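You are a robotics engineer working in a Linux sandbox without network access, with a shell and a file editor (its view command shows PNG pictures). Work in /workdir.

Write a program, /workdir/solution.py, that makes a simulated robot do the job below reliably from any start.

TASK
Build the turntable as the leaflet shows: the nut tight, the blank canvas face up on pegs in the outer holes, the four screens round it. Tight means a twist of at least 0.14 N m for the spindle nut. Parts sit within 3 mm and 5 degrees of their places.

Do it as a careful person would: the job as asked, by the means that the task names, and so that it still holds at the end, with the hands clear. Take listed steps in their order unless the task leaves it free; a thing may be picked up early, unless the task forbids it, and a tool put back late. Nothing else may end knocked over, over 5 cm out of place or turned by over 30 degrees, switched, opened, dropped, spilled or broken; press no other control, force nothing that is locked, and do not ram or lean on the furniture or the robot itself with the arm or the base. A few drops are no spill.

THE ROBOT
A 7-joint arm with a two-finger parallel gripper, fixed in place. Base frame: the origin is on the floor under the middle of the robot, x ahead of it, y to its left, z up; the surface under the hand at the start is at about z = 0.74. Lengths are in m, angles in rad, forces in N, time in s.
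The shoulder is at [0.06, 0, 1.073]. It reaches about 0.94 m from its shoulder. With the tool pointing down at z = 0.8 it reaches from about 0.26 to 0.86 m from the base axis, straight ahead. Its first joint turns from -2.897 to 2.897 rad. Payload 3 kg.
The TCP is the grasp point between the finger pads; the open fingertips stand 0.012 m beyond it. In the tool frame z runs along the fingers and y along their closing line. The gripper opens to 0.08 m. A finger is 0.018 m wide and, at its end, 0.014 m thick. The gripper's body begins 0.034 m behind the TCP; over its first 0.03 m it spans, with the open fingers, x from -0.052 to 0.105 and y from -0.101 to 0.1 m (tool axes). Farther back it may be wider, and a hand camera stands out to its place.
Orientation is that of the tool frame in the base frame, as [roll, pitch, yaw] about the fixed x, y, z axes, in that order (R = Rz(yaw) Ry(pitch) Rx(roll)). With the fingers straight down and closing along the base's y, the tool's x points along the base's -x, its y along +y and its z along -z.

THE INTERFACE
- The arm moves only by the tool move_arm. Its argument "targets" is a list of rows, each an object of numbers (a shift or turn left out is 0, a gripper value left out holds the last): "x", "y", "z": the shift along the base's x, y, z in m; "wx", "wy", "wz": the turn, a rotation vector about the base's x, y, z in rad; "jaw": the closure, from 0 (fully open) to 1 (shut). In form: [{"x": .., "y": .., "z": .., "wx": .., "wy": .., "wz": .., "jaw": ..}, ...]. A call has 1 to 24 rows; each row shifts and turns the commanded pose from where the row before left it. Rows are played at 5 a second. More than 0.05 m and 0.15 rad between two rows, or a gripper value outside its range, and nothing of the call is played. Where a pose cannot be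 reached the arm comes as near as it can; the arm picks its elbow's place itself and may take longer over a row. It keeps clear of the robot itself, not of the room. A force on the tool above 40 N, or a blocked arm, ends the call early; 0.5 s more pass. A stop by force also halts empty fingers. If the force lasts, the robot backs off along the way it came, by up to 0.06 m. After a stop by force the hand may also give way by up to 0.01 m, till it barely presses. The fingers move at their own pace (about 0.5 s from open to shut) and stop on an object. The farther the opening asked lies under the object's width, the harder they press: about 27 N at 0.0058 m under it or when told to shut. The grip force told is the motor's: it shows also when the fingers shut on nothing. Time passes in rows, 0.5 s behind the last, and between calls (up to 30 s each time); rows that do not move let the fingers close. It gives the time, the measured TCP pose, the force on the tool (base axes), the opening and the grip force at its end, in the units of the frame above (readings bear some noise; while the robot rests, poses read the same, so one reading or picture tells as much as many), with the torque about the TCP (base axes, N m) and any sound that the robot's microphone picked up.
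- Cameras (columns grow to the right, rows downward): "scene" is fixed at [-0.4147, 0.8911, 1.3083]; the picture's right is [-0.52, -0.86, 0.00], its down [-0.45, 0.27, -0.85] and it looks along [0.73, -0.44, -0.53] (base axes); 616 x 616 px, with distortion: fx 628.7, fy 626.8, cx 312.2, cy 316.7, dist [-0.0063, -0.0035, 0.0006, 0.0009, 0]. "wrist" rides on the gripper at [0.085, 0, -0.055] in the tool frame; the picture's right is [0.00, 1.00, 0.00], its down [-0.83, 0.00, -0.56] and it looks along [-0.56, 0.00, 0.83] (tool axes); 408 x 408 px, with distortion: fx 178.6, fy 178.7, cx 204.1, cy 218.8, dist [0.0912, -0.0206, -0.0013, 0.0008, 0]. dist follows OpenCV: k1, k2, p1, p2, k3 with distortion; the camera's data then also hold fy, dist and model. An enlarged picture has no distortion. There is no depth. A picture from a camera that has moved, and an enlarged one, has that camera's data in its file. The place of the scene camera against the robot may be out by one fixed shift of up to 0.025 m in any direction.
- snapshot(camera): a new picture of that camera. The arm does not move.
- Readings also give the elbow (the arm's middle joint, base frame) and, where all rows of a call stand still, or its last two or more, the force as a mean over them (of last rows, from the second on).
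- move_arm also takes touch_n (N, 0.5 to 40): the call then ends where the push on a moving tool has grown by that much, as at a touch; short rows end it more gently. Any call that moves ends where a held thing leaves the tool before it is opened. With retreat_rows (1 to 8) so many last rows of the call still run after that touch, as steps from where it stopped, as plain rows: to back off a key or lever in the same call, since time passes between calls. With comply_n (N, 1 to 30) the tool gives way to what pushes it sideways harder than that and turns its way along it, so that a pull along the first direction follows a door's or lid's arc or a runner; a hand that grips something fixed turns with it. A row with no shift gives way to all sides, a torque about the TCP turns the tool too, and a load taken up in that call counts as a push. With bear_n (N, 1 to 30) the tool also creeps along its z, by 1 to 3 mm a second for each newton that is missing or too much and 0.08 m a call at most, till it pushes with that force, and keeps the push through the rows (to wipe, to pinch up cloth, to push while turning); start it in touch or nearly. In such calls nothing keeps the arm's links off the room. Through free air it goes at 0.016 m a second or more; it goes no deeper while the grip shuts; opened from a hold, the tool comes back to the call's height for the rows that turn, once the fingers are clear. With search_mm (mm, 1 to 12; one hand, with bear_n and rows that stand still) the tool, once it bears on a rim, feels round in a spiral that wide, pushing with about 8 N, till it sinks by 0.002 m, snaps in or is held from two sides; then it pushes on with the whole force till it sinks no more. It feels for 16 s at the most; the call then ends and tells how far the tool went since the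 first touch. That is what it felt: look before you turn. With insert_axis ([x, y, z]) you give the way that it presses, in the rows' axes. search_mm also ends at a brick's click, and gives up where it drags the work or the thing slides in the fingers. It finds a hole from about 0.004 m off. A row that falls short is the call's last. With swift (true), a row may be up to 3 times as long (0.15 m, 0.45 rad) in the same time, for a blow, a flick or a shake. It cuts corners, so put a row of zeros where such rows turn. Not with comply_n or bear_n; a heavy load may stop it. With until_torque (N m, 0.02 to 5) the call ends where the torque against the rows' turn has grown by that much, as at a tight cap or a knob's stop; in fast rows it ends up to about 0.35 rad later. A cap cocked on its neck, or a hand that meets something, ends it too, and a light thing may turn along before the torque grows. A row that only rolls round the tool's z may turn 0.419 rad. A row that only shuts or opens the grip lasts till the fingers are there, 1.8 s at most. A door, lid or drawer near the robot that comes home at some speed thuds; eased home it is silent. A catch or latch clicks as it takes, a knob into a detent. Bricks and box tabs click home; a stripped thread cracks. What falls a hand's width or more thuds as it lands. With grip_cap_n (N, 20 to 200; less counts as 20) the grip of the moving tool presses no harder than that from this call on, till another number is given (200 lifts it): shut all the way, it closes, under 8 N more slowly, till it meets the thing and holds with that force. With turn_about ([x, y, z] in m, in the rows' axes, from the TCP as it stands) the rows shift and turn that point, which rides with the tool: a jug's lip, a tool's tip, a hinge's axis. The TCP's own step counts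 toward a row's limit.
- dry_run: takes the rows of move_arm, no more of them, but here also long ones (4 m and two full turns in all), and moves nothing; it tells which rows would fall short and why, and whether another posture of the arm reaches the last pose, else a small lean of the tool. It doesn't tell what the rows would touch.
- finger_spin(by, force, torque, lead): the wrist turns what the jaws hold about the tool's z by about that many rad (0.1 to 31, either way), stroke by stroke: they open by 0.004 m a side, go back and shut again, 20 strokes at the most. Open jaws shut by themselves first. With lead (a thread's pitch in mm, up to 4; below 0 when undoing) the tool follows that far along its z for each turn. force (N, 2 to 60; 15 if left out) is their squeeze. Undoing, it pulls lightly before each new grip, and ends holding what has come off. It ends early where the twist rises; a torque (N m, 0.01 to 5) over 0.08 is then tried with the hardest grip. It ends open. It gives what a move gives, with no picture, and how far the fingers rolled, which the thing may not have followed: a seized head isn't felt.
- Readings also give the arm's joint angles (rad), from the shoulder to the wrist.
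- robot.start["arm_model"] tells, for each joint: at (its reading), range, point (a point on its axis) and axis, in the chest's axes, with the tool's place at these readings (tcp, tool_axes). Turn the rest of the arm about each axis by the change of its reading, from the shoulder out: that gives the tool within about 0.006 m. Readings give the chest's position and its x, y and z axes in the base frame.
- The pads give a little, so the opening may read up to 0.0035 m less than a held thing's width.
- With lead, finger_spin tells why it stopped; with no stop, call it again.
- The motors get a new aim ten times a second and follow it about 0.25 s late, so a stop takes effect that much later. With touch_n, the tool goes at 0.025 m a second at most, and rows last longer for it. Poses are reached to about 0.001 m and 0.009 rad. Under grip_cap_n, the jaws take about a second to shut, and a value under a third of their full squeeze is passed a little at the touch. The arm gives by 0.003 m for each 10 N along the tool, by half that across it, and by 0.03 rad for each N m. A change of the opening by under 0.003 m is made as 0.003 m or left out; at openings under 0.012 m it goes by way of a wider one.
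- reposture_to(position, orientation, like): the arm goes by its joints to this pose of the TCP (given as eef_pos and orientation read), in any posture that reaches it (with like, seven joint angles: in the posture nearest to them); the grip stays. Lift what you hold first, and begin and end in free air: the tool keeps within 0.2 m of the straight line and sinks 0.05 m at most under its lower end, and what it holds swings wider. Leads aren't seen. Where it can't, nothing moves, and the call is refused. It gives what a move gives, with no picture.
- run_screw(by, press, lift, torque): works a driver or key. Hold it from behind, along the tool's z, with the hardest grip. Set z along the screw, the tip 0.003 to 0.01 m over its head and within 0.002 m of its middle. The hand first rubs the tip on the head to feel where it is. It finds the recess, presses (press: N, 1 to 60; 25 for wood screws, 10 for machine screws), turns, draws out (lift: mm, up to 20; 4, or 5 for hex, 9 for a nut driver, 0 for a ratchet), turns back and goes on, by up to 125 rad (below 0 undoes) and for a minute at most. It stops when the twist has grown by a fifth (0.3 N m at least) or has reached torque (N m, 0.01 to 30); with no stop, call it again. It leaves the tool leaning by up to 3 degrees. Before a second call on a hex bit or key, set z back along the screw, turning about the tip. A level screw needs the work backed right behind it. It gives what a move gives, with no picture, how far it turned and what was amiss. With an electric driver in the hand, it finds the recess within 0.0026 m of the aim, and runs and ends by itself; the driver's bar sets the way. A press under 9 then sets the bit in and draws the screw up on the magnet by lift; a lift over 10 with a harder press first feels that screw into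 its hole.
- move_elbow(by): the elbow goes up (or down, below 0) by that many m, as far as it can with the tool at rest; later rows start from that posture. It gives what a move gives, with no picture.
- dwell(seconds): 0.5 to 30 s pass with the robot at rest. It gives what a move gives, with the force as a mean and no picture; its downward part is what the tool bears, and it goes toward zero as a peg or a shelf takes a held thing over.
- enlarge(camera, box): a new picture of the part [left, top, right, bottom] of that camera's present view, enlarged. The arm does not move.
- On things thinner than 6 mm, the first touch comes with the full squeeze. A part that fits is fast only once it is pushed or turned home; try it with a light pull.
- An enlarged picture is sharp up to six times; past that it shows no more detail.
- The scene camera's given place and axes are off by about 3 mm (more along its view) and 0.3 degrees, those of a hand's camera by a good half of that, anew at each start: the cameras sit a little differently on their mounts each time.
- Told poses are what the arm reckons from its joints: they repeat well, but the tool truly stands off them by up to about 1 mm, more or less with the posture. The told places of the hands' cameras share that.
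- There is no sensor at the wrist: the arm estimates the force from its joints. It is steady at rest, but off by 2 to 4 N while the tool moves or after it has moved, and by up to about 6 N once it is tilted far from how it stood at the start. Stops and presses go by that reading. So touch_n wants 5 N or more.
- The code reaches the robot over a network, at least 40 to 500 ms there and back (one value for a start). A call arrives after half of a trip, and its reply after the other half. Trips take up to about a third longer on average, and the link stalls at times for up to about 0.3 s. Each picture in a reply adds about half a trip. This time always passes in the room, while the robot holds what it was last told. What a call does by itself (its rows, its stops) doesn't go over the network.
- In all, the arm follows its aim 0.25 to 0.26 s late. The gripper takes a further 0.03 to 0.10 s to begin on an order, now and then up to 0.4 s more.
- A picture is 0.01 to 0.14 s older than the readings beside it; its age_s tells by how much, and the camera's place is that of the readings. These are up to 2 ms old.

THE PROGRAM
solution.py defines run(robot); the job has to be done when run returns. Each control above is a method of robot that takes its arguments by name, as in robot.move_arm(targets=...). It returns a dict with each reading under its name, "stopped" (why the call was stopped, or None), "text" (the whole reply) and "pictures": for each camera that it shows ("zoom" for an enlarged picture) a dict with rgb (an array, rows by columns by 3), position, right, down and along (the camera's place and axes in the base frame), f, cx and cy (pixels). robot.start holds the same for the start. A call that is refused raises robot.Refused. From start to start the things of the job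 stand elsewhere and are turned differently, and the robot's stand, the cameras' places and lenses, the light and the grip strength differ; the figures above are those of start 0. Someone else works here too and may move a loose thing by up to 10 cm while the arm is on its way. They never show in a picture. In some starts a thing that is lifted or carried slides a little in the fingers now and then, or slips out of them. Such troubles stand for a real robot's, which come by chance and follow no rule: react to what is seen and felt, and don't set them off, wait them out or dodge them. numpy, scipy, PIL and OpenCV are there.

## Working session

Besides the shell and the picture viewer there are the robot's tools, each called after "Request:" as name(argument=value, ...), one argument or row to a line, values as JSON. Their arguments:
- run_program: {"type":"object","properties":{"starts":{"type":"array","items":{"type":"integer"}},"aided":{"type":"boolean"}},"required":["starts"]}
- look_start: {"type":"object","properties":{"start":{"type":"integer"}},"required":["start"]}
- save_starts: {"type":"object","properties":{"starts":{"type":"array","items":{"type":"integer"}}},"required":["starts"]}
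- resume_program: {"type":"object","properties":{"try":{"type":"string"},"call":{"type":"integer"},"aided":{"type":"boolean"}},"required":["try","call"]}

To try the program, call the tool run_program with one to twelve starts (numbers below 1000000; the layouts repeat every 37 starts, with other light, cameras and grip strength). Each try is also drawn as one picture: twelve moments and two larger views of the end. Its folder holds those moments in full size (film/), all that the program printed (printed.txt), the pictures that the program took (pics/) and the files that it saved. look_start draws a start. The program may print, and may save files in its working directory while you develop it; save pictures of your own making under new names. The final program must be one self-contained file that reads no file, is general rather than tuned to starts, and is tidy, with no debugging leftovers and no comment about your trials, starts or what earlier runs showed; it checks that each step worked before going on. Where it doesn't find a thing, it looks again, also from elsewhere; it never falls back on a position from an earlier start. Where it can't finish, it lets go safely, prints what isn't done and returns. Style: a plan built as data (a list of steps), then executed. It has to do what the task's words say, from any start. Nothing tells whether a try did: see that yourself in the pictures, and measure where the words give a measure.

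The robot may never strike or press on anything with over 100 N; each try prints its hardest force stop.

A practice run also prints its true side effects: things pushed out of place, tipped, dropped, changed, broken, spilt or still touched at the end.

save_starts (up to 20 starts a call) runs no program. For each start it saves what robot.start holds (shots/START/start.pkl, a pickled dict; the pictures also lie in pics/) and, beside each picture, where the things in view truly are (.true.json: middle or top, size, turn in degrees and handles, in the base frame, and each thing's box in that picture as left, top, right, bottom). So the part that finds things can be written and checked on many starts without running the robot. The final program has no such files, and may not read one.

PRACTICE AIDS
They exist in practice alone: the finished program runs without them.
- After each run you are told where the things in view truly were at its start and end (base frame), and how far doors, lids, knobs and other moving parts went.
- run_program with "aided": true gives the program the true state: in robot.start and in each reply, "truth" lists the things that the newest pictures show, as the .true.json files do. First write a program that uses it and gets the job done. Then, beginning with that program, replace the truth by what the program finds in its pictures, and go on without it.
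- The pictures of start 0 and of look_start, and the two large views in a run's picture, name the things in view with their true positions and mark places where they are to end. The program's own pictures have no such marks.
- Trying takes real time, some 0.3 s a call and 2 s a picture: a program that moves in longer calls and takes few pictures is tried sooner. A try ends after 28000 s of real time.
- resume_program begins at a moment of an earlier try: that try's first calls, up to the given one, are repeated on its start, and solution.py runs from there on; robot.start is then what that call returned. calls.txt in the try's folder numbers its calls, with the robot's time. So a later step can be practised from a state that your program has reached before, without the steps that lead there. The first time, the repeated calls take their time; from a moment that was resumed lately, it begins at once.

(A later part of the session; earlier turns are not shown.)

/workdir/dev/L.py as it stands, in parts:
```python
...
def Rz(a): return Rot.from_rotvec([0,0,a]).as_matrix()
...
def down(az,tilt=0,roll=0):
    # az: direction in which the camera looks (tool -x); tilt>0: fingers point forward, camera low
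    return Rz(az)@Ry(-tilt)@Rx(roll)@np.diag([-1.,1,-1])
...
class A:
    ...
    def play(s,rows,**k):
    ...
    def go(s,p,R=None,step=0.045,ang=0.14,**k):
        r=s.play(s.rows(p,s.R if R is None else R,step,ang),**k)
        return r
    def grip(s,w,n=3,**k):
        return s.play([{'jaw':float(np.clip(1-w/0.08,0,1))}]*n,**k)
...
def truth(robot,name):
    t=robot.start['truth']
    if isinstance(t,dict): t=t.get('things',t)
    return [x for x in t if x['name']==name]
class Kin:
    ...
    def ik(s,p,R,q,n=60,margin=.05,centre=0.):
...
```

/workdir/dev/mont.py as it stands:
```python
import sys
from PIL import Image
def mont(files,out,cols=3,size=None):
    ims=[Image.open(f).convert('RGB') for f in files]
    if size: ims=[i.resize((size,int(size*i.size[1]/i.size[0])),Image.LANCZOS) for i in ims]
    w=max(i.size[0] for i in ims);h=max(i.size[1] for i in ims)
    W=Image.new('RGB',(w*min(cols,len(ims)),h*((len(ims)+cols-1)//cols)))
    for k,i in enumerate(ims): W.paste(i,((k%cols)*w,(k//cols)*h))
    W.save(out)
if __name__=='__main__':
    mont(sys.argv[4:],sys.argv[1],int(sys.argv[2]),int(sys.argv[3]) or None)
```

View /workdir/start0/pics/000_scene.png

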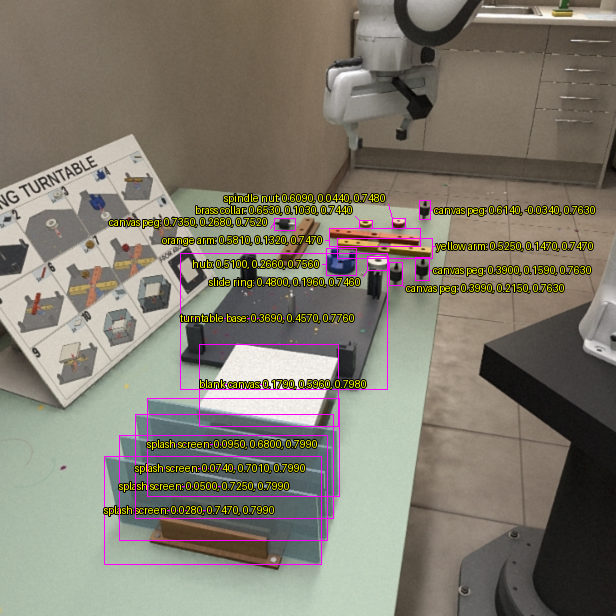

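View /workdir/dev/sheet0.png

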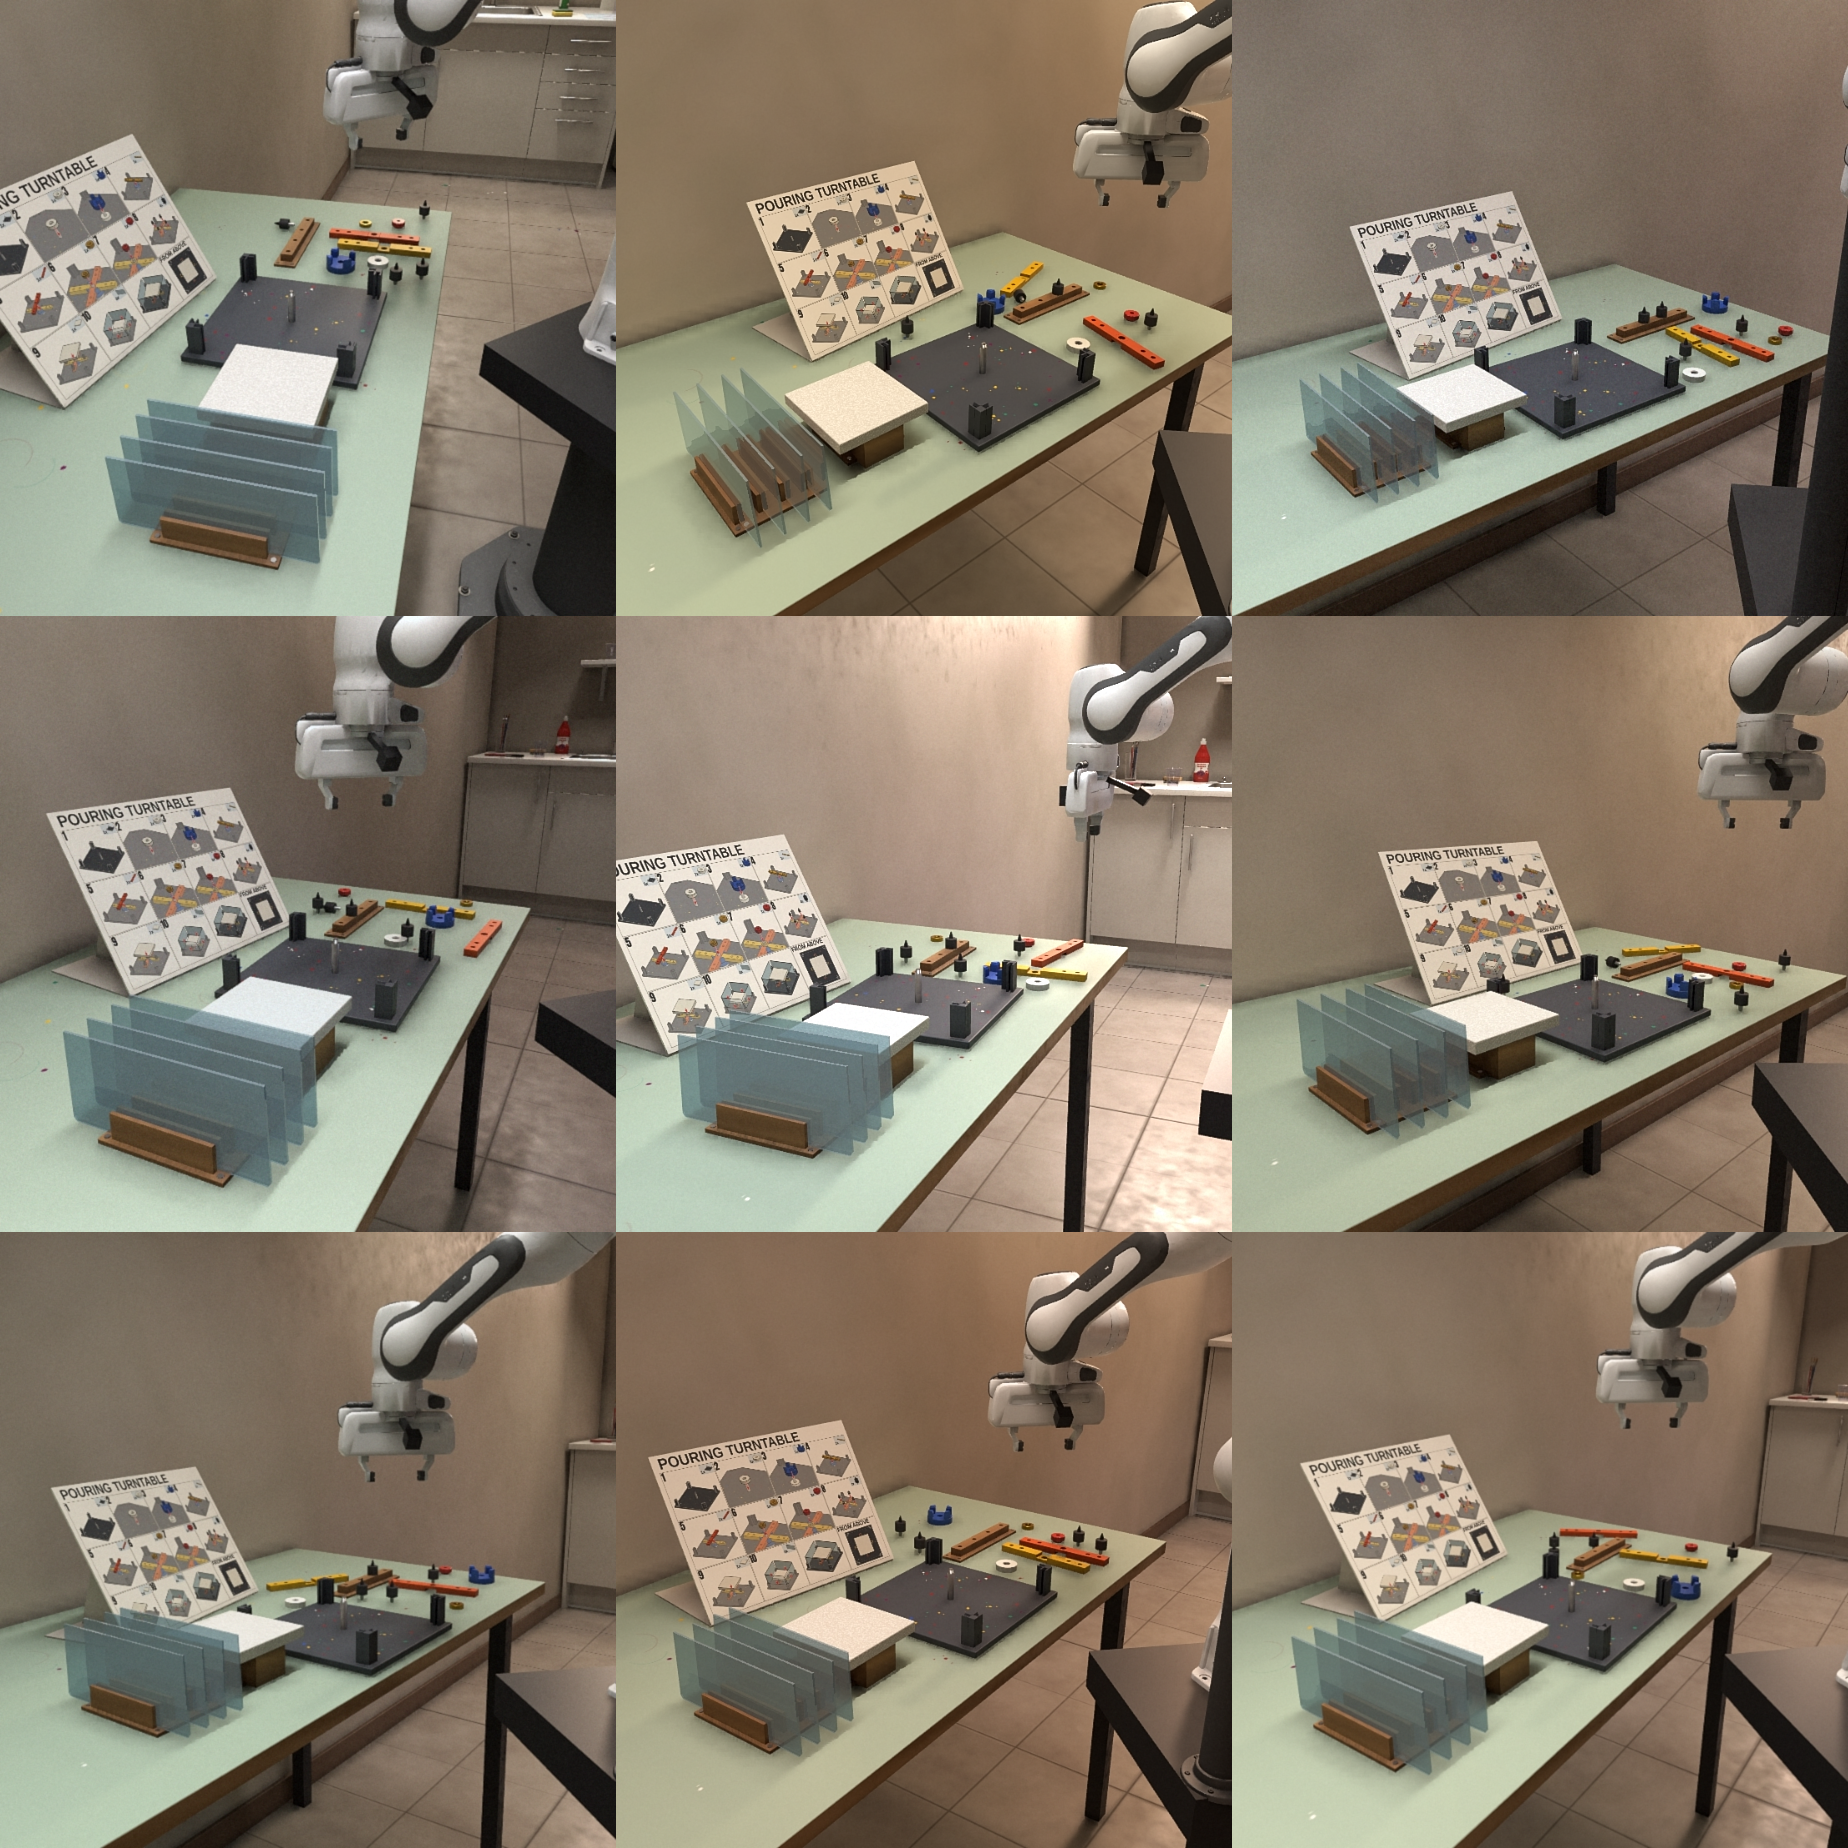

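```bash
cd /workdir; cat dev/plot.py; python3 - <<'E'
import pickle
s=pickle.load(open('shots/20/start.pkl','rb'))
print(s.keys()); print(s['arm_model']); print({k:v for k,v in s['pictures']['scene'].items() if k!='rgb'})
E
ls runs/013_start20 runs/013_start20/pics runs/008_start20/pics
```

```text
import json,pickle,numpy as np,cv2
S=440;CW,CH=300,300
W=np.full((6*CH,7*CW,3),255,np.uint8)
col={'slide ring':(150,150,150),'hub':(220,60,0),'yellow arm':(0,200,230),'orange arm':(0,110,255),'brass collar':(0,130,150),'spindle nut':(0,0,220),'canvas peg':(0,0,0),'turntable base':(90,90,90),'blank canvas':(200,200,200),'splash screen':(200,160,0)}
for s in range(37):
    t=json.load(open(f'shots/{s}/pics/000_scene.true.json'))['things']
    c=[x for x in t if x['name']=='blank canvas'][0]; ty=np.radians(c['yaw']+90)
    R=np.array([[np.cos(ty),np.sin(ty)],[-np.sin(ty),np.cos(ty)]]); o=R@c['centre'][:2]
    im=np.full((CH,CW,3),255,np.uint8)
    def px(p):
        q=(R@np.array(p).T).T-o; return np.stack([-q[...,1]*S-60,150-q[...,0]*S],-1)
    for x in t:
        p=np.array(x['centre'][:2]); a=np.radians(x['yaw']); e=np.array([[np.cos(a),np.sin(a)],[-np.sin(a),np.cos(a)]])
        if 'arm' in x['name'] or x['name'] in('turntable base',):
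            cv2.polylines(im,[np.int32(px(p+(np.array([[1,1],[1,-1],[-1,-1],[-1,1]])*x['size'][:2]/2)@e))],True,col[x['name']],1 if 'base' in x['name'] else 2)
        elif x['name'] not in('blank canvas','splash screen'):
            cv2.circle(im,tuple(np.int32(px(p))),int(x['size'][0]/2*S),(200,0,200) if x['tilt']>45 else (0,160,0) if x['centre'][2]>.768 else col[x['name']],-1)
    cv2.circle(im,tuple(np.int32(px([.06,0]))),int(.78*S),(0,200,0),1)
    cv2.putText(im,str(s),(5,18),0,.6,(0,0,0),2); cv2.rectangle(im,(0,0),(CW,CH),(0,0,0))
    W[(s//7)*CH:(s//7+1)*CH,(s%7)*CW:(s%7+1)*CW]=im
    b=[x for x in t if x['name']=='turntable base'][0]
    print(s,'base rel',((R@b['centre'][:2]-o)*1e3).round(),'far',[(x['name'],round(np.hypot(x['centre'][0]-.06,x['centre'][1]),3),x['tilt']) for x in t if np.hypot(x['centre'][0]-.06,x['centre'][1])>.775 and 'screen' not in x['name']], 'H',[tuple(((R@x['centre'][:2]-o)*1e3).round().astype(int).tolist()) for x in t if x['name']=='canvas peg' and x['centre'][2]>.768])
cv2.imwrite('dev/m.png',W)
dict_keys(['stopped', 'text', 'time_s', 'eef_pos', 'orientation', 'force', 'torque', 'width', 'finger_force', 'joint angles', 'elbow', 'chest position', 'chest axes', 'pictures', 'arm_model'])
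{'at': [1.27182, -0.4283, 0.02601, 2.69165, 0.01361, 0.87842, 1.28666], 'range': [[-2.86234, 2.86234], [-1.72788, 1.72788], [-2.86234, 2.86234], [0.10472, 3.03687], [-2.86234, 2.86234], [-0.57596, 3.12414], [-3.64774, 2.07694]], 'point': [[0.06, 0.0, 0.0], [0.06, 0.0, 0.0], [0.0213, -0.1254, 0.2875], [0.0414, -0.0531, 0.3217], [0.138, 0.2814, 0.14], [0.138, 0.2814, 0.14], [0.1627, 0.3659, 0.033]], 'axis': [[0.0, 0.0, 1.0], [-0.9556, 0.2946, 0.0], [-0.1223, -0.3969, 0.9097], [-0.9623, 0.2719, -0.0108], [0.2159, 0.7387, -0.6385], [-0.9599, 0.2803, -0.0003], [0.0002, -0.0002, -1.0]], 'slides': [False, False, False, False, False, False, False], 'tcp': [0.1627, 0.3659, -0.067], 'tool_axes': [[-1.0, 0.0, -0.0002], [0.0, 1.0, -0.0002], [0.0002, -0.0002, -1.0]]}
{'position': array([ 0.6647, -0.4251,  1.3038]), 'right': array([0.941 , 0.3385, 0.    ]), 'down': array([ 0.1809, -0.5028, -0.8453]), 'along': array([-0.2861,  0.7954, -0.5343]), 'f': 606.3, 'cx': 312.2, 'cy': 316.7, 'fy': 604.5, 'dist': array([-0.0063, -0.0035,  0.0006,  0.0009,  0.    ]), 'model': 'radial', 'age_s': 0.052}
runs/008_start20/pics:
000_scene.json
000_scene.png
000_wrist.json
000_wrist.png
011_zoom.json
011_zoom.png
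017_zoom.json
017_zoom.png
022_zoom.json
022_zoom.png
034_zoom.json
034_zoom.png
038_zoom.json
038_zoom.png
043_zoom.json
043_zoom.png
055_zoom.json
055_zoom.png
060_zoom.json
060_zoom.png
068_zoom.json
068_zoom.png
080_zoom.json
080_zoom.png
086_zoom.json
086_zoom.png
094_zoom.json
094_zoom.png
106_zoom.json
106_zoom.png
111_zoom.json
111_zoom.png
119_zoom.json
119_zoom.png
130_zoom.json
130_zoom.png
136_zoom.json
136_zoom.png
141_zoom.json
141_zoom.png
144_zoom.json
144_zoom.png
145_zoom.json
145_zoom.png
146_zoom.json
146_zoom.png

runs/013_start20:
calls.txt
film
film.png
log.pkl
pics
printed.txt
solution.py

runs/013_start20/pics:
000_scene.json
000_scene.png
000_wrist.json
000_wrist.png
007_zoom.json
007_zoom.png
008_zoom.json
008_zoom.png
011_zoom.json
011_zoom.png
013_zoom.json
013_zoom.png
014_zoom.json
014_zoom.png
017_zoom.json
017_zoom.png
018_zoom.json
018_zoom.png
023_zoom.json
023_zoom.png
028_zoom.json
028_zoom.png
029_zoom.json
029_zoom.png
032_zoom.json
032_zoom.png
033_zoom.json
033_zoom.png
```

```bash
cd /workdir; cat runs/013_start20/pics/007_zoom.json; echo; cat runs/008_start20/pics/141_zoom.json; echo; cut -c1-150 runs/013_start20/calls.txt | head -40; python3 - <<'E'
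import json,numpy as np
from collections import defaultdict
D=defaultdict(list)
for s in range(37):
    t=json.load(open(f'shots/{s}/pics/000_scene.true.json'))['things']
    c=[x for x in t if x['name']=='blank canvas'][0]; ty=np.radians(c['yaw']+90)
    b=[x for x in t if x['name']=='turntable base'][0]
    R=np.array([[np.cos(ty),np.sin(ty)],[-np.sin(ty),np.cos(ty)]]); o=R@b['centre'][:2]
    for x in t: D[x['name']].append(np.r_[R@x['centre'][:2]-o,np.hypot(x['centre'][0]-.06,x['centre'][1]),np.degrees(np.arctan2(x['centre'][1],x['centre'][0]-.06))])
for k,v in D.items(): print(k,len(v),np.min(v,0).round(3),np.max(v,0).round(3))
E
```

```text
{"position": [0.0144, 0.547, 0.846], "right": [0.2986, 0.2952, 0.9075], "down": [0.2235, -0.9461, 0.2342], "along": [0.9278, 0.1329, -0.3486], "f": 328.5, "cx": 306.5, "cy": 163.6, "age_s": 0.017}
{"position": [0.6647, -0.4251, 1.3038], "right": [0.941, 0.3385, 0.0], "down": [0.1809, -0.5028, -0.8453], "along": [-0.2861, 0.7954, -0.5343], "f": 2937.4, "cx": 553.9, "cy": 428.0, "age_s": 0.074}
1 5.7 s reposture_to
2 13.3 s move_arm
3 15.9 s move_arm
4 18.0 s move_arm
5 18.2 s enlarge
6 18.6 s enlarge
7 20.7 s move_arm
8 21.0 s enlarge
9 22.5 s move_arm
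10 22.8 s enlarge
11 23.1 s enlarge
12 25.2 s move_arm
13 25.5 s enlarge
14 25.9 s enlarge
15 27.6 s move_arm
16 29.6 s reposture_to
17 31.6 s reposture_to
18 31.8 s enlarge
19 33.9 s reposture_to
20 35.9 s reposture_to
21 37.2 s move_arm
22 37.5 s enlarge
23 37.9 s enlarge
24 42.7 s move_arm
25 43.0 s enlarge
26 43.4 s enlarge
turntable base 37 [ 0.     0.     0.434 -2.49 ] [ 0.     0.     0.655 67.91 ]
slide ring 37 [ -0.203  -0.511   0.296 -31.862] [ 2.3300e-01 -3.3000e-02  7.3800e-01  7.0491e+01]
hub 37 [ -0.179  -0.508   0.392 -32.559] [ 0.276 -0.192  0.845 45.526]
yellow arm 37 [ -0.135  -0.501   0.382 -40.262] [ 0.264 -0.221  0.82  37.197]
orange arm 37 [ -0.177  -0.53    0.39  -48.172] [ 0.211 -0.275  0.866 31.668]
brass collar 37 [ -0.212  -0.54    0.281 -48.758] [ 0.282 -0.147  0.831 48.792]
canvas peg 148 [ -0.206  -0.52    0.308 -44.415] [3.1300e-01 4.8000e-02 8.9000e-01 6.6278e+01]
blank canvas 37 [-0.06   0.233  0.502 22.62 ] [4.3000e-02 2.7000e-01 7.1900e-01 8.5884e+01]
splash screen 148 [-0.06   0.35   0.569 31.689] [4.3000e-02 4.8400e-01 8.5300e-01 9.7851e+01]
spindle nut 37 [ -0.193  -0.53    0.439 -57.792] [ 0.216 -0.35   0.791 30.153]
```

```bash
cd /workdir; python3 dev/mont.py dev/m.png 4 408 runs/008_start20/pics/{011,017,038,060,111,130,136,141,144,145,146,119}_zoom.png
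```

```text
(no output)
```

View /workdir/dev/m.png

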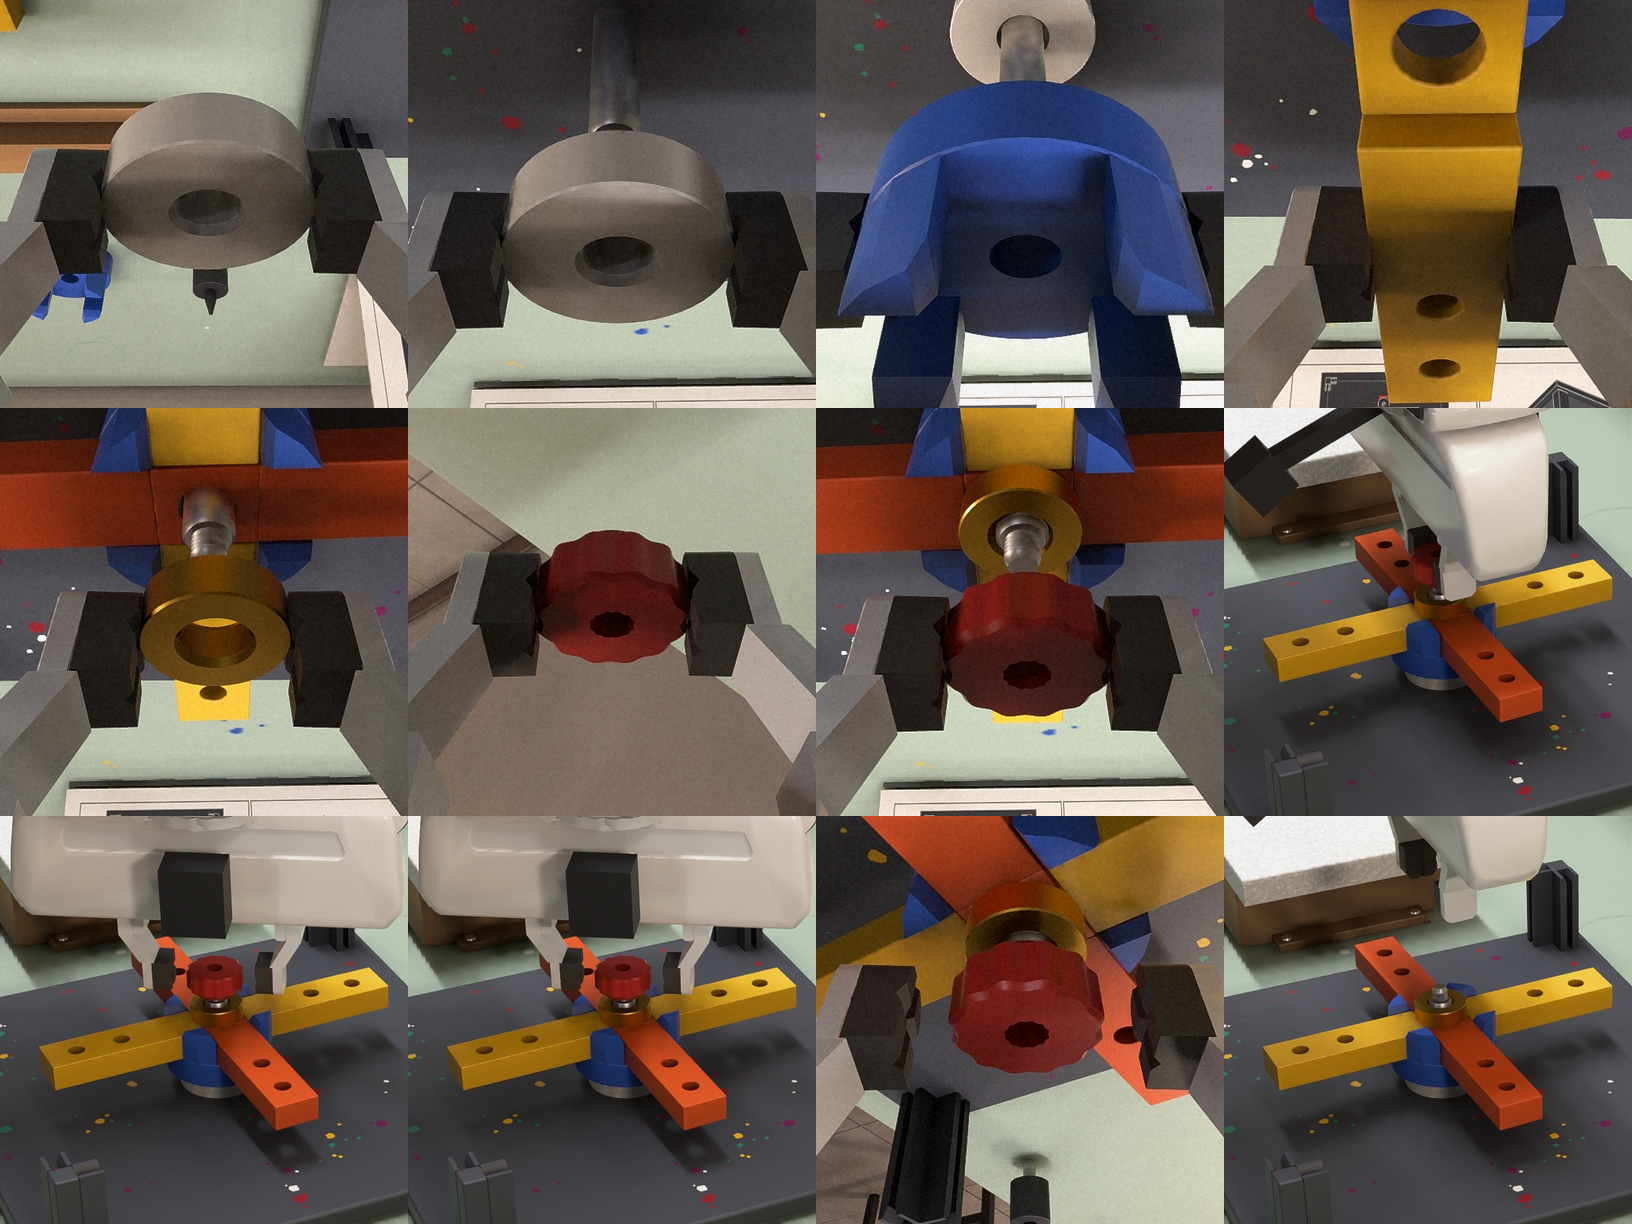

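```bash
cd /workdir; cat > dev/e7.py <<'E'
def run(robot):
    a=A(robot); rad=np.radians; k=Kin(robot.start); log=[]
    cv=truth(robot,'blank canvas'); 
    def repost(p,R):
        az=np.arctan2(p[1],p[0]-.06); look=np.arctan2(-R[1,0],-R[0,0]); d=(az-look+.8+np.pi)%(2*np.pi)-np.pi-.8
        q=k.ik(np.array(p),R,[az,.2,0,2.,0,1.2,d])
        if q is None: return False
        try: a.last=robot.reposture_to(position=list(map(float,p)),orientation=list(Rot.from_matrix(R).as_euler('xyz')),like=list(q))
        except robot.Refused as e: print('refused',e); return False
        a.p,a.R=np.array(p),R; return True
    T={}
    def shot(tag,box):
        r=robot.enlarge(camera='wrist',box=[int(x) for x in box]); log.append(dict(tag=tag,pic=r['pictures']['zoom'],p=a.last['eef_pos'],o=a.last['orientation'],w=a.last['width'],q=a.last['joint angles'],truth=r.get('truth')))
    def zoom(tag,P,half):
        r=a.zoom('wrist',P,half); log.append(dict(tag=tag,pic=r['pictures']['zoom'],p=a.last['eef_pos'],o=a.last['orientation'],w=a.last['width'],q=a.last['joint angles'],truth=r.get('truth')))
    repost(Rz(rad(35))@[.4,0,1.195]+[.06,0,0],down(rad(35))); shot('wide',[0,0,408,408])
    things=robot.start['truth']; things=things.get('things',things) if isinstance(things,dict) else things
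    c=[x for x in things if x['name']=='blank canvas'][0]; b=np.array([x for x in things if x['name']=='turntable base'][0]['centre']); b[2]=0
    ty=rad(c['yaw']+90); F=Rz(ty)
    for i,v in enumerate((.25,-.1,-.4)):
        repost(b+F@[-.06,v,1.195],down(ty))
        for y in (0,136,272):
            for x in (0,136,272): shot(f'survey{i}',[x,y,x+136,y+136])
    if CLOSE:
        az0=np.arctan2(b[1],b[0]-.06)
        repost(b+[0,0,.98],down(az0-rad(90)))
        for i in range(4):
            a.go(a.p,down(az0-rad(90)+i*rad(90))); a.play([{}]*2)
            for y in (0,204):
                for x in (0,204): shot(f'cal{i}',[x,y,x+204,y+204])
            zoom(f'calspindle{i}',b+[0,0,.79],.03)
        for w in (.08,.04,.012):
            a.grip(w,3); zoom('fingers',a.p,w/2+.025)
        a.grip(.06,3)
        for j,x in enumerate(things):
            if x['name'] in('turntable base',): continue
            P=np.array(x['centre']); az=np.arctan2(P[1],P[0]-.06)+rad([0,40,-40,80][j%4]); z=max(.85,x['foot_top_z'][1]+.06)
            if x['name']=='splash screen': az=ty; z=.92; P[2]=.84; P=P+F@[-.03,0,0]
            if x['name']=='blank canvas': az=ty; z=.95
            if k.ik(np.r_[P[:2],z],down(az),[az,.5,0,2.,0,1.2,0]) is None or not repost(np.r_[P[:2],.97],down(az)): print('skip',x['name']); continue
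            a.go(np.r_[P[:2],z],touch_n=None) if 0 else a.go(np.r_[P[:2],z]); a.play([{}]*2)
            zoom('close '+x['name'],P,max(x['size'])*.55+.015)
            a.go(np.r_[P[:2],.97])
    pickle.dump(dict(log=log,things=things),open('log.pkl','wb'))
E
(cat dev/L.py; echo "CLOSE=True"; cat dev/e7.py) > solution.py
```

```text
(no output)
```

Request:
run_program(
  starts=[0,3,5,20],
  aided=true,
)

```text
start 0: the program ran to its end; ended at 134 s after 143 calls; force stops 0; side effects: none; picture: runs/014_start0/film.png
truly, at the start (base frame, m): turntable base middle [0.369, 0.457, 0.776], turned -46.0 degrees; slide ring middle [0.48, 0.196, 0.746], turned -50.0 degrees; hub middle [0.51, 0.266, 0.756], turned -142.0 degrees; yellow arm middle [0.525, 0.147, 0.747], turned 45.0 degrees; orange arm middle [0.581, 0.132, 0.747], turned 45.0 degrees; brass collar middle [0.653, 0.103, 0.744], turned -114.0 degrees; canvas peg middle [0.399, 0.215, 0.763], turned -146.0 degrees; canvas peg middle [0.39, 0.159, 0.763], turned 123.0 degrees; canvas peg middle [0.735, 0.268, 0.752], turned 136.0 degrees; canvas peg middle [0.614, -0.034, 0.763], turned -145.0 degrees; blank canvas middle [0.179, 0.596, 0.798], turned -45.0 degrees; splash screen middle [0.028, 0.747, 0.799], turned 45.0 degrees; splash screen middle [0.05, 0.725, 0.799], turned 45.0 degrees; splash screen middle [0.074, 0.701, 0.799], turned 45.0 degrees; splash screen middle [0.095, 0.68, 0.799], turned 45.0 degrees; spindle nut middle [0.609, 0.044, 0.748], turned 77.0 degrees
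truly, at the end (base frame, m): turntable base middle [0.369, 0.457, 0.776], turned -46.0 degrees; slide ring middle [0.48, 0.196, 0.746], turned -50.0 degrees; hub middle [0.51, 0.266, 0.756], turned -142.0 degrees; yellow arm middle [0.525, 0.147, 0.747], turned 45.0 degrees; orange arm middle [0.581, 0.132, 0.747], turned 45.0 degrees; brass collar middle [0.653, 0.103, 0.744], turned -114.0 degrees; canvas peg middle [0.399, 0.215, 0.763], turned -146.0 degrees; canvas peg middle [0.39, 0.159, 0.763], turned 123.0 degrees; canvas peg middle [0.735, 0.268, 0.752], turned 136.0 degrees; canvas peg middle [0.614, -0.034, 0.763], turned -145.0 degrees; blank canvas middle [0.179, 0.596, 0.798], turned -45.0 degrees; splash screen middle [0.028, 0.747, 0.799], turned 45.0 degrees; splash screen middle [0.05, 0.725, 0.799], turned 45.0 degrees; splash screen middle [0.074, 0.701, 0.799], turned 45.0 degrees; splash screen middle [0.095, 0.68, 0.799], turned 45.0 degrees; spindle nut middle [0.609, 0.044, 0.748], turned 77.0 degrees
EXTRA {'mean force': [0.56, -0.23, 0.87]}
EXTRA {'mean force': [0.57, -0.23, 0.84]}
EXTRA {'mean force': [0.8, 0.4, 0.69]}
EXTRA {'mean force': [0.1, 0.32, 0.15]}
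EXTRA {'mean force': [0.71, -0.91, 0.02]}
EXTRA {'mean force': [0.71, -0.91, 0.02]}
EXTRA {'mean force': [0.72, -0.89, 0.01]}
EXTRA {'mean force': [0.71, -0.89, 0.0]}
EXTRA {'mean force': [0.71, -0.89, 0.0]}
EXTRA {'mean force': [0.92, -0.26, 1.45]}
EXTRA {'mean force': [0.21, 0.58, 0.08]}
EXTRA {'mean force': [0.51, -0.51, 2.0]}
EXTRA {'mean force': [-0.65, -0.91, 1.14]}
EXTRA {'mean force': [1.19, -0.73, 0.06]}
EXTRA {'mean force': [0.57, -0.4, 1.58]}
EXTRA {'mean force': [0.93, -0.49, 0.26]}
EXTRA {'mean force': [0.65, 0.1, 0.49]}
EXTRA {'mean force': [0.83, -0.1, 1.22]}
EXTRA {'mean force': [1.93, -0.07, 0.52]}
EXTRA {'mean force': [0.99, -0.4, -0.56]}
EXTRA {'mean force': [0.72, -1.33, 0.8]}
EXTRA {'mean force': [1.48, -0.2, 1.25]}
EXTRA {'mean force': [1.43, 0.24, 1.06]}
EXTRA {'mean force': [-0.02, -0.01, 1.89]}

start 3: the program ran to its end; ended at 151 s after 143 calls; force stops 0; side effects: none; picture: runs/014_start3/film.png
truly, at the start (base frame, m): turntable base middle [0.343, 0.47, 0.776], turned -42.0 degrees; slide ring middle [0.467, 0.301, 0.746], turned -106.0 degrees; hub middle [0.543, 0.163, 0.756], turned 49.0 degrees; yellow arm middle [0.622, 0.143, 0.747], turned 42.0 degrees; orange arm middle [0.426, 0.136, 0.747], turned 132.0 degrees; brass collar middle [0.641, 0.039, 0.744], turned -16.0 degrees; canvas peg middle [0.469, 0.276, 0.763], turned 29.0 degrees; canvas peg middle [0.595, 0.336, 0.772], turned -45.0 degrees; canvas peg middle [0.689, 0.345, 0.752], turned -43.0 degrees; canvas peg middle [0.694, 0.371, 0.763], turned -76.0 degrees; blank canvas middle [0.144, 0.631, 0.798], turned -45.0 degrees; splash screen middle [-0.008, 0.783, 0.799], turned 45.0 degrees; splash screen middle [0.015, 0.76, 0.799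], turned 45.0 degrees; splash screen middle [0.039, 0.736, 0.799], turned 45.0 degrees; splash screen middle [0.06, 0.715, 0.799], turned 45.0 degrees; spindle nut middle [0.805, 0.265, 0.748], turned -147.0 degrees
truly, at the end (base frame, m): turntable base middle [0.343, 0.47, 0.776], turned -42.0 degrees; slide ring middle [0.467, 0.301, 0.746], turned -106.0 degrees; hub middle [0.543, 0.163, 0.756], turned 49.0 degrees; yellow arm middle [0.622, 0.143, 0.747], turned 42.0 degrees; orange arm middle [0.426, 0.136, 0.747], turned 132.0 degrees; brass collar middle [0.641, 0.039, 0.744], turned -16.0 degrees; canvas peg middle [0.469, 0.276, 0.763], turned 29.0 degrees; canvas peg middle [0.595, 0.336, 0.772], turned -45.0 degrees; canvas peg middle [0.689, 0.345, 0.752], turned -43.0 degrees; canvas peg middle [0.694, 0.371, 0.763], turned -76.0 degrees; blank canvas middle [0.144, 0.631, 0.798], turned -45.0 degrees; splash screen middle [-0.008, 0.783, 0.799], turned 45.0 degrees; splash screen middle [0.015, 0.76, 0.799], turned 45.0 degrees; splash screen middle [0.039, 0.736, 0.799], turned 45.0 degrees; splash screen middle [0.06, 0.715, 0.799], turned 45.0 degrees; spindle nut middle [0.805, 0.265, 0.748], turned -147.0 degrees
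EXTRA {'mean force': [-1.38, 0.64, 1.0]}
EXTRA {'mean force': [-1.4, 0.64, 1.0]}
EXTRA {'mean force': [0.48, -0.78, 0.39]}
EXTRA {'mean force': [-0.12, -0.75, -0.1]}
EXTRA {'mean force': [0.15, -0.75, 0.62]}
EXTRA {'mean force': [0.17, -0.75, 0.6]}
EXTRA {'mean force': [0.16, -0.72, 0.6]}
EXTRA {'mean force': [0.15, -0.71, 0.61]}
EXTRA {'mean force': [0.14, -0.69, 0.61]}
EXTRA {'mean force': [0.58, 0.26, 0.19]}
EXTRA {'mean force': [-0.14, -0.35, 1.26]}
EXTRA {'mean force': [-0.93, -0.13, -0.36]}
EXTRA {'mean force': [-0.56, -0.16, 1.73]}
EXTRA {'mean force': [1.0, -0.07, 0.31]}
EXTRA {'mean force': [-0.63, -0.21, 1.1]}
EXTRA {'mean force': [-0.18, -0.57, -0.32]}
EXTRA {'mean force': [-0.3, -0.38, 0.41]}
EXTRA {'mean force': [-0.14, 0.55, -0.54]}
EXTRA {'mean force': [0.32, -0.11, 0.02]}
EXTRA {'mean force': [0.5, -0.04, 0.27]}
EXTRA {'mean force': [0.32, 0.72, 0.84]}
EXTRA {'mean force': [0.93, -0.46, 1.08]}
EXTRA {'mean force': [-0.34, -0.96, 0.61]}
EXTRA {'mean force': [-0.24, -0.19, 0.25]}

start 5: the program ran to its end; ended at 180 s after 143 calls; force stops 0; side effects: none; picture: runs/014_start5/film.png
truly, at the start (base frame, m): turntable base middle [0.356, 0.426, 0.776], turned -45.0 degrees; slide ring middle [0.565, 0.195, 0.746], turned -70.0 degrees; hub middle [0.482, 0.254, 0.756], turned 135.0 degrees; yellow arm middle [0.797, 0.236, 0.747], turned 105.0 degrees; orange arm middle [0.596, 0.137, 0.747], turned 47.0 degrees; brass collar middle [0.524, 0.137, 0.744], turned 149.0 degrees; canvas peg middle [0.451, 0.589, 0.763], turned -69.0 degrees; canvas peg middle [0.669, 0.366, 0.752], turned -51.0 degrees; canvas peg middle [0.386, 0.17, 0.763], turned -59.0 degrees; canvas peg middle [0.654, -0.003, 0.763], turned 3.0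 degrees; blank canvas middle [0.179, 0.596, 0.798], turned -45.0 degrees; splash screen middle [0.028, 0.747, 0.799], turned 45.0 degrees; splash screen middle [0.05, 0.725, 0.799], turned 45.0 degrees; splash screen middle [0.074, 0.701, 0.799], turned 45.0 degrees; splash screen middle [0.095, 0.68, 0.799], turned 45.0 degrees; spindle nut middle [0.65, 0.095, 0.748], turned 74.0 degrees
truly, at the end (base frame, m): turntable base middle [0.356, 0.426, 0.776], turned -45.0 degrees; slide ring middle [0.565, 0.195, 0.746], turned -70.0 degrees; hub middle [0.482, 0.254, 0.756], turned 135.0 degrees; yellow arm middle [0.797, 0.236, 0.747], turned 105.0 degrees; orange arm middle [0.596, 0.137, 0.747], turned 47.0 degrees; brass collar middle [0.524, 0.137, 0.744], turned 149.0 degrees; canvas peg middle [0.451, 0.589, 0.763], turned -69.0 degrees; canvas peg middle [0.669, 0.366, 0.752], turned -51.0 degrees; canvas peg middle [0.386, 0.17, 0.763], turned -59.0 degrees; canvas peg middle [0.654, -0.003, 0.763], turned 3.0 degrees; blank canvas middle [0.179, 0.596, 0.798], turned -45.0 degrees; splash screen middle [0.028, 0.747, 0.799], turned 45.0 degrees; splash screen middle [0.05, 0.725, 0.799], turned 45.0 degrees; splash screen middle [0.074, 0.701, 0.799], turned 45.0 degrees; splash screen middle [0.095, 0.68, 0.799], turned 45.0 degrees; spindle nut middle [0.65, 0.095, 0.748], turned 74.0 degrees
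EXTRA {'mean force': [2.32, -0.97, 0.07]}
EXTRA {'mean force': [2.31, -1.0, 0.08]}
EXTRA {'mean force': [0.62, -1.57, 0.09]}
EXTRA {'mean force': [0.17, -1.43, -0.06]}
EXTRA {'mean force': [1.92, -0.29, -1.48]}
EXTRA {'mean force': [1.91, -0.27, -1.48]}
EXTRA {'mean force': [1.31, -0.32, -1.45]}
EXTRA {'mean force': [0.95, -0.33, -1.47]}
EXTRA {'mean force': [0.93, -0.34, -1.48]}
EXTRA {'mean force': [1.39, -0.83, -0.52]}
EXTRA {'mean force': [1.3, -0.02, 0.4]}
EXTRA {'mean force': [1.2, -0.09, -1.88]}
EXTRA {'mean force': [1.11, 0.3, -1.12]}
EXTRA {'mean force': [0.35, -2.02, 1.19]}
EXTRA {'mean force': [1.97, 0.66, -1.1]}
EXTRA {'mean force': [1.92, -0.04, -0.91]}
EXTRA {'mean force': [1.01, 0.98, -0.81]}
EXTRA {'mean force': [1.17, -1.27, -0.2]}
EXTRA {'mean force': [1.29, 0.14, 1.18]}
EXTRA {'mean force': [1.56, -0.13, -0.16]}
EXTRA {'mean force': [0.52, 1.3, -1.07]}
EXTRA {'mean force': [2.2, -1.23, 0.24]}
EXTRA {'mean force': [2.39, 0.73, -1.18]}
EXTRA {'mean force': [1.01, 0.11, -0.99]}

start 20: the program ran to its end; ended at 159 s after 143 calls; force stops 0; side effects: none; picture: runs/014_start20/film.png
truly, at the start (base frame, m): turntable base middle [0.273, 0.405, 0.776], turned -45.0 degrees; slide ring middle [0.41, 0.265, 0.746], turned -64.0 degrees; hub middle [0.672, 0.39, 0.756], turned 34.0 degrees; yellow arm middle [0.456, 0.154, 0.747], turned 52.0 degrees; orange arm middle [0.65, 0.067, 0.747], turned -129.0 degrees; brass collar middle [0.509, 0.116, 0.744], turned -138.0 degrees; canvas peg middle [0.345, 0.147, 0.763], turned -21.0 degrees; canvas peg middle [0.586, 0.447, 0.763], turned -16.0 degrees; canvas peg middle [0.495, -0.003, 0.763], turned -29.0 degrees; canvas peg middle [0.71, 0.226, 0.763], turned -43.0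 degrees; blank canvas middle [0.108, 0.596, 0.798], turned -45.0 degrees; splash screen middle [-0.043, 0.747, 0.799], turned 45.0 degrees; splash screen middle [-0.02, 0.725, 0.799], turned 45.0 degrees; splash screen middle [0.004, 0.701, 0.799], turned 45.0 degrees; splash screen middle [0.025, 0.68, 0.799], turned 45.0 degrees; spindle nut middle [0.528, 0.042, 0.748], turned -176.0 degrees
truly, at the end (base frame, m): turntable base middle [0.273, 0.405, 0.776], turned -45.0 degrees; slide ring middle [0.41, 0.265, 0.746], turned -64.0 degrees; hub middle [0.672, 0.39, 0.756], turned 34.0 degrees; yellow arm middle [0.456, 0.154, 0.747], turned 52.0 degrees; orange arm middle [0.65, 0.067, 0.747], turned -129.0 degrees; brass collar middle [0.509, 0.116, 0.744], turned -138.0 degrees; canvas peg middle [0.345, 0.147, 0.763], turned -21.0 degrees; canvas peg middle [0.586, 0.447, 0.763], turned -16.0 degrees; canvas peg middle [0.495, -0.003, 0.763], turned -29.0 degrees; canvas peg middle [0.71, 0.226, 0.763], turned -43.0 degrees; blank canvas middle [0.108, 0.596, 0.798], turned -45.0 degrees; splash screen middle [-0.043, 0.747, 0.799], turned 45.0 degrees; splash screen middle [-0.02, 0.725, 0.799], turned 45.0 degrees; splash screen middle [0.004, 0.701, 0.799], turned 45.0 degrees; splash screen middle [0.025, 0.68, 0.799], turned 45.0 degrees; spindle nut middle [0.528, 0.042, 0.748], turned -176.0 degrees
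EXTRA {'mean force': [-0.02, -0.47, 1.67]}
EXTRA {'mean force': [-0.02, -0.46, 1.67]}
EXTRA {'mean force': [-1.4, -0.58, 1.32]}
EXTRA {'mean force': [0.13, 0.34, -0.01]}
EXTRA {'mean force': [-2.12, -0.84, -0.46]}
EXTRA {'mean force': [-2.15, -0.87, -0.46]}
EXTRA {'mean force': [-2.13, -0.88, -0.45]}
EXTRA {'mean force': [-2.12, -0.87, -0.46]}
EXTRA {'mean force': [-2.14, -0.87, -0.46]}
EXTRA {'mean force': [-0.85, -0.74, 0.02]}
EXTRA {'mean force': [-1.62, 0.23, 0.67]}
EXTRA {'mean force': [-1.46, -1.05, 1.71]}
EXTRA {'mean force': [-1.45, 1.28, 2.0]}
EXTRA {'mean force': [0.04, -0.85, 1.24]}
EXTRA {'mean force': [-0.47, -0.45, 2.2]}
EXTRA {'mean force': [0.37, -0.66, 0.78]}
EXTRA {'mean force': [-0.99, 1.4, 0.45]}
EXTRA {'mean force': [-1.62, -0.61, 0.86]}
EXTRA {'mean force': [-0.03, -1.81, 1.81]}
EXTRA {'mean force': [-0.19, -1.07, 1.84]}
EXTRA {'mean force': [0.63, -1.54, 0.34]}
EXTRA {'mean force': [-0.19, 0.23, 0.7]}
EXTRA {'mean force': [-0.86, -1.12, 1.07]}
EXTRA {'mean force': [-2.2, -0.47, 0.86]}
```

```bash
cd /workdir; python3 - <<'E'
import pickle,numpy as np
from PIL import Image
L=pickle.load(open('runs/014_start3/log.pkl','rb'))['log']
for e in L[:11]: print(e['tag'],e['pic']['f'],e['pic']['cx'],e['pic']['cy'],e['pic']['rgb'].shape)
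rows=[]
for i in range(3):
    t=[e['pic']['rgb'] for e in L if e['tag']==f'survey{i}']
    rows.append(np.vstack([np.hstack(t[j*3:j*3+3]) for j in range(3)]))
w=np.array(Image.fromarray(L[0]['pic']['rgb']).resize((1224,1224)))
Image.fromarray(np.vstack([np.hstack([w,rows[0]]),np.hstack(rows[1:])])).resize((1800,1800),Image.LANCZOS).save('dev/m.png')
E
```

```text
wide 192.3 204.4 216.7 (408, 408, 3)
survey0 578.8 611.3 652.1 (408, 408, 3)
survey0 551.8 204.5 625.0 (408, 408, 3)
survey0 580.6 -202.0 653.0 (408, 408, 3)
survey0 549.8 598.2 247.1 (408, 408, 3)
survey0 543.0 204.4 247.0 (408, 408, 3)
survey0 550.1 -188.5 247.0 (408, 408, 3)
survey0 574.1 610.9 -159.6 (408, 408, 3)
survey0 545.5 204.4 -146.9 (408, 408, 3)
survey0 574.1 -200.7 -159.2 (408, 408, 3)
survey1 578.8 611.3 652.1 (408, 408, 3)
```

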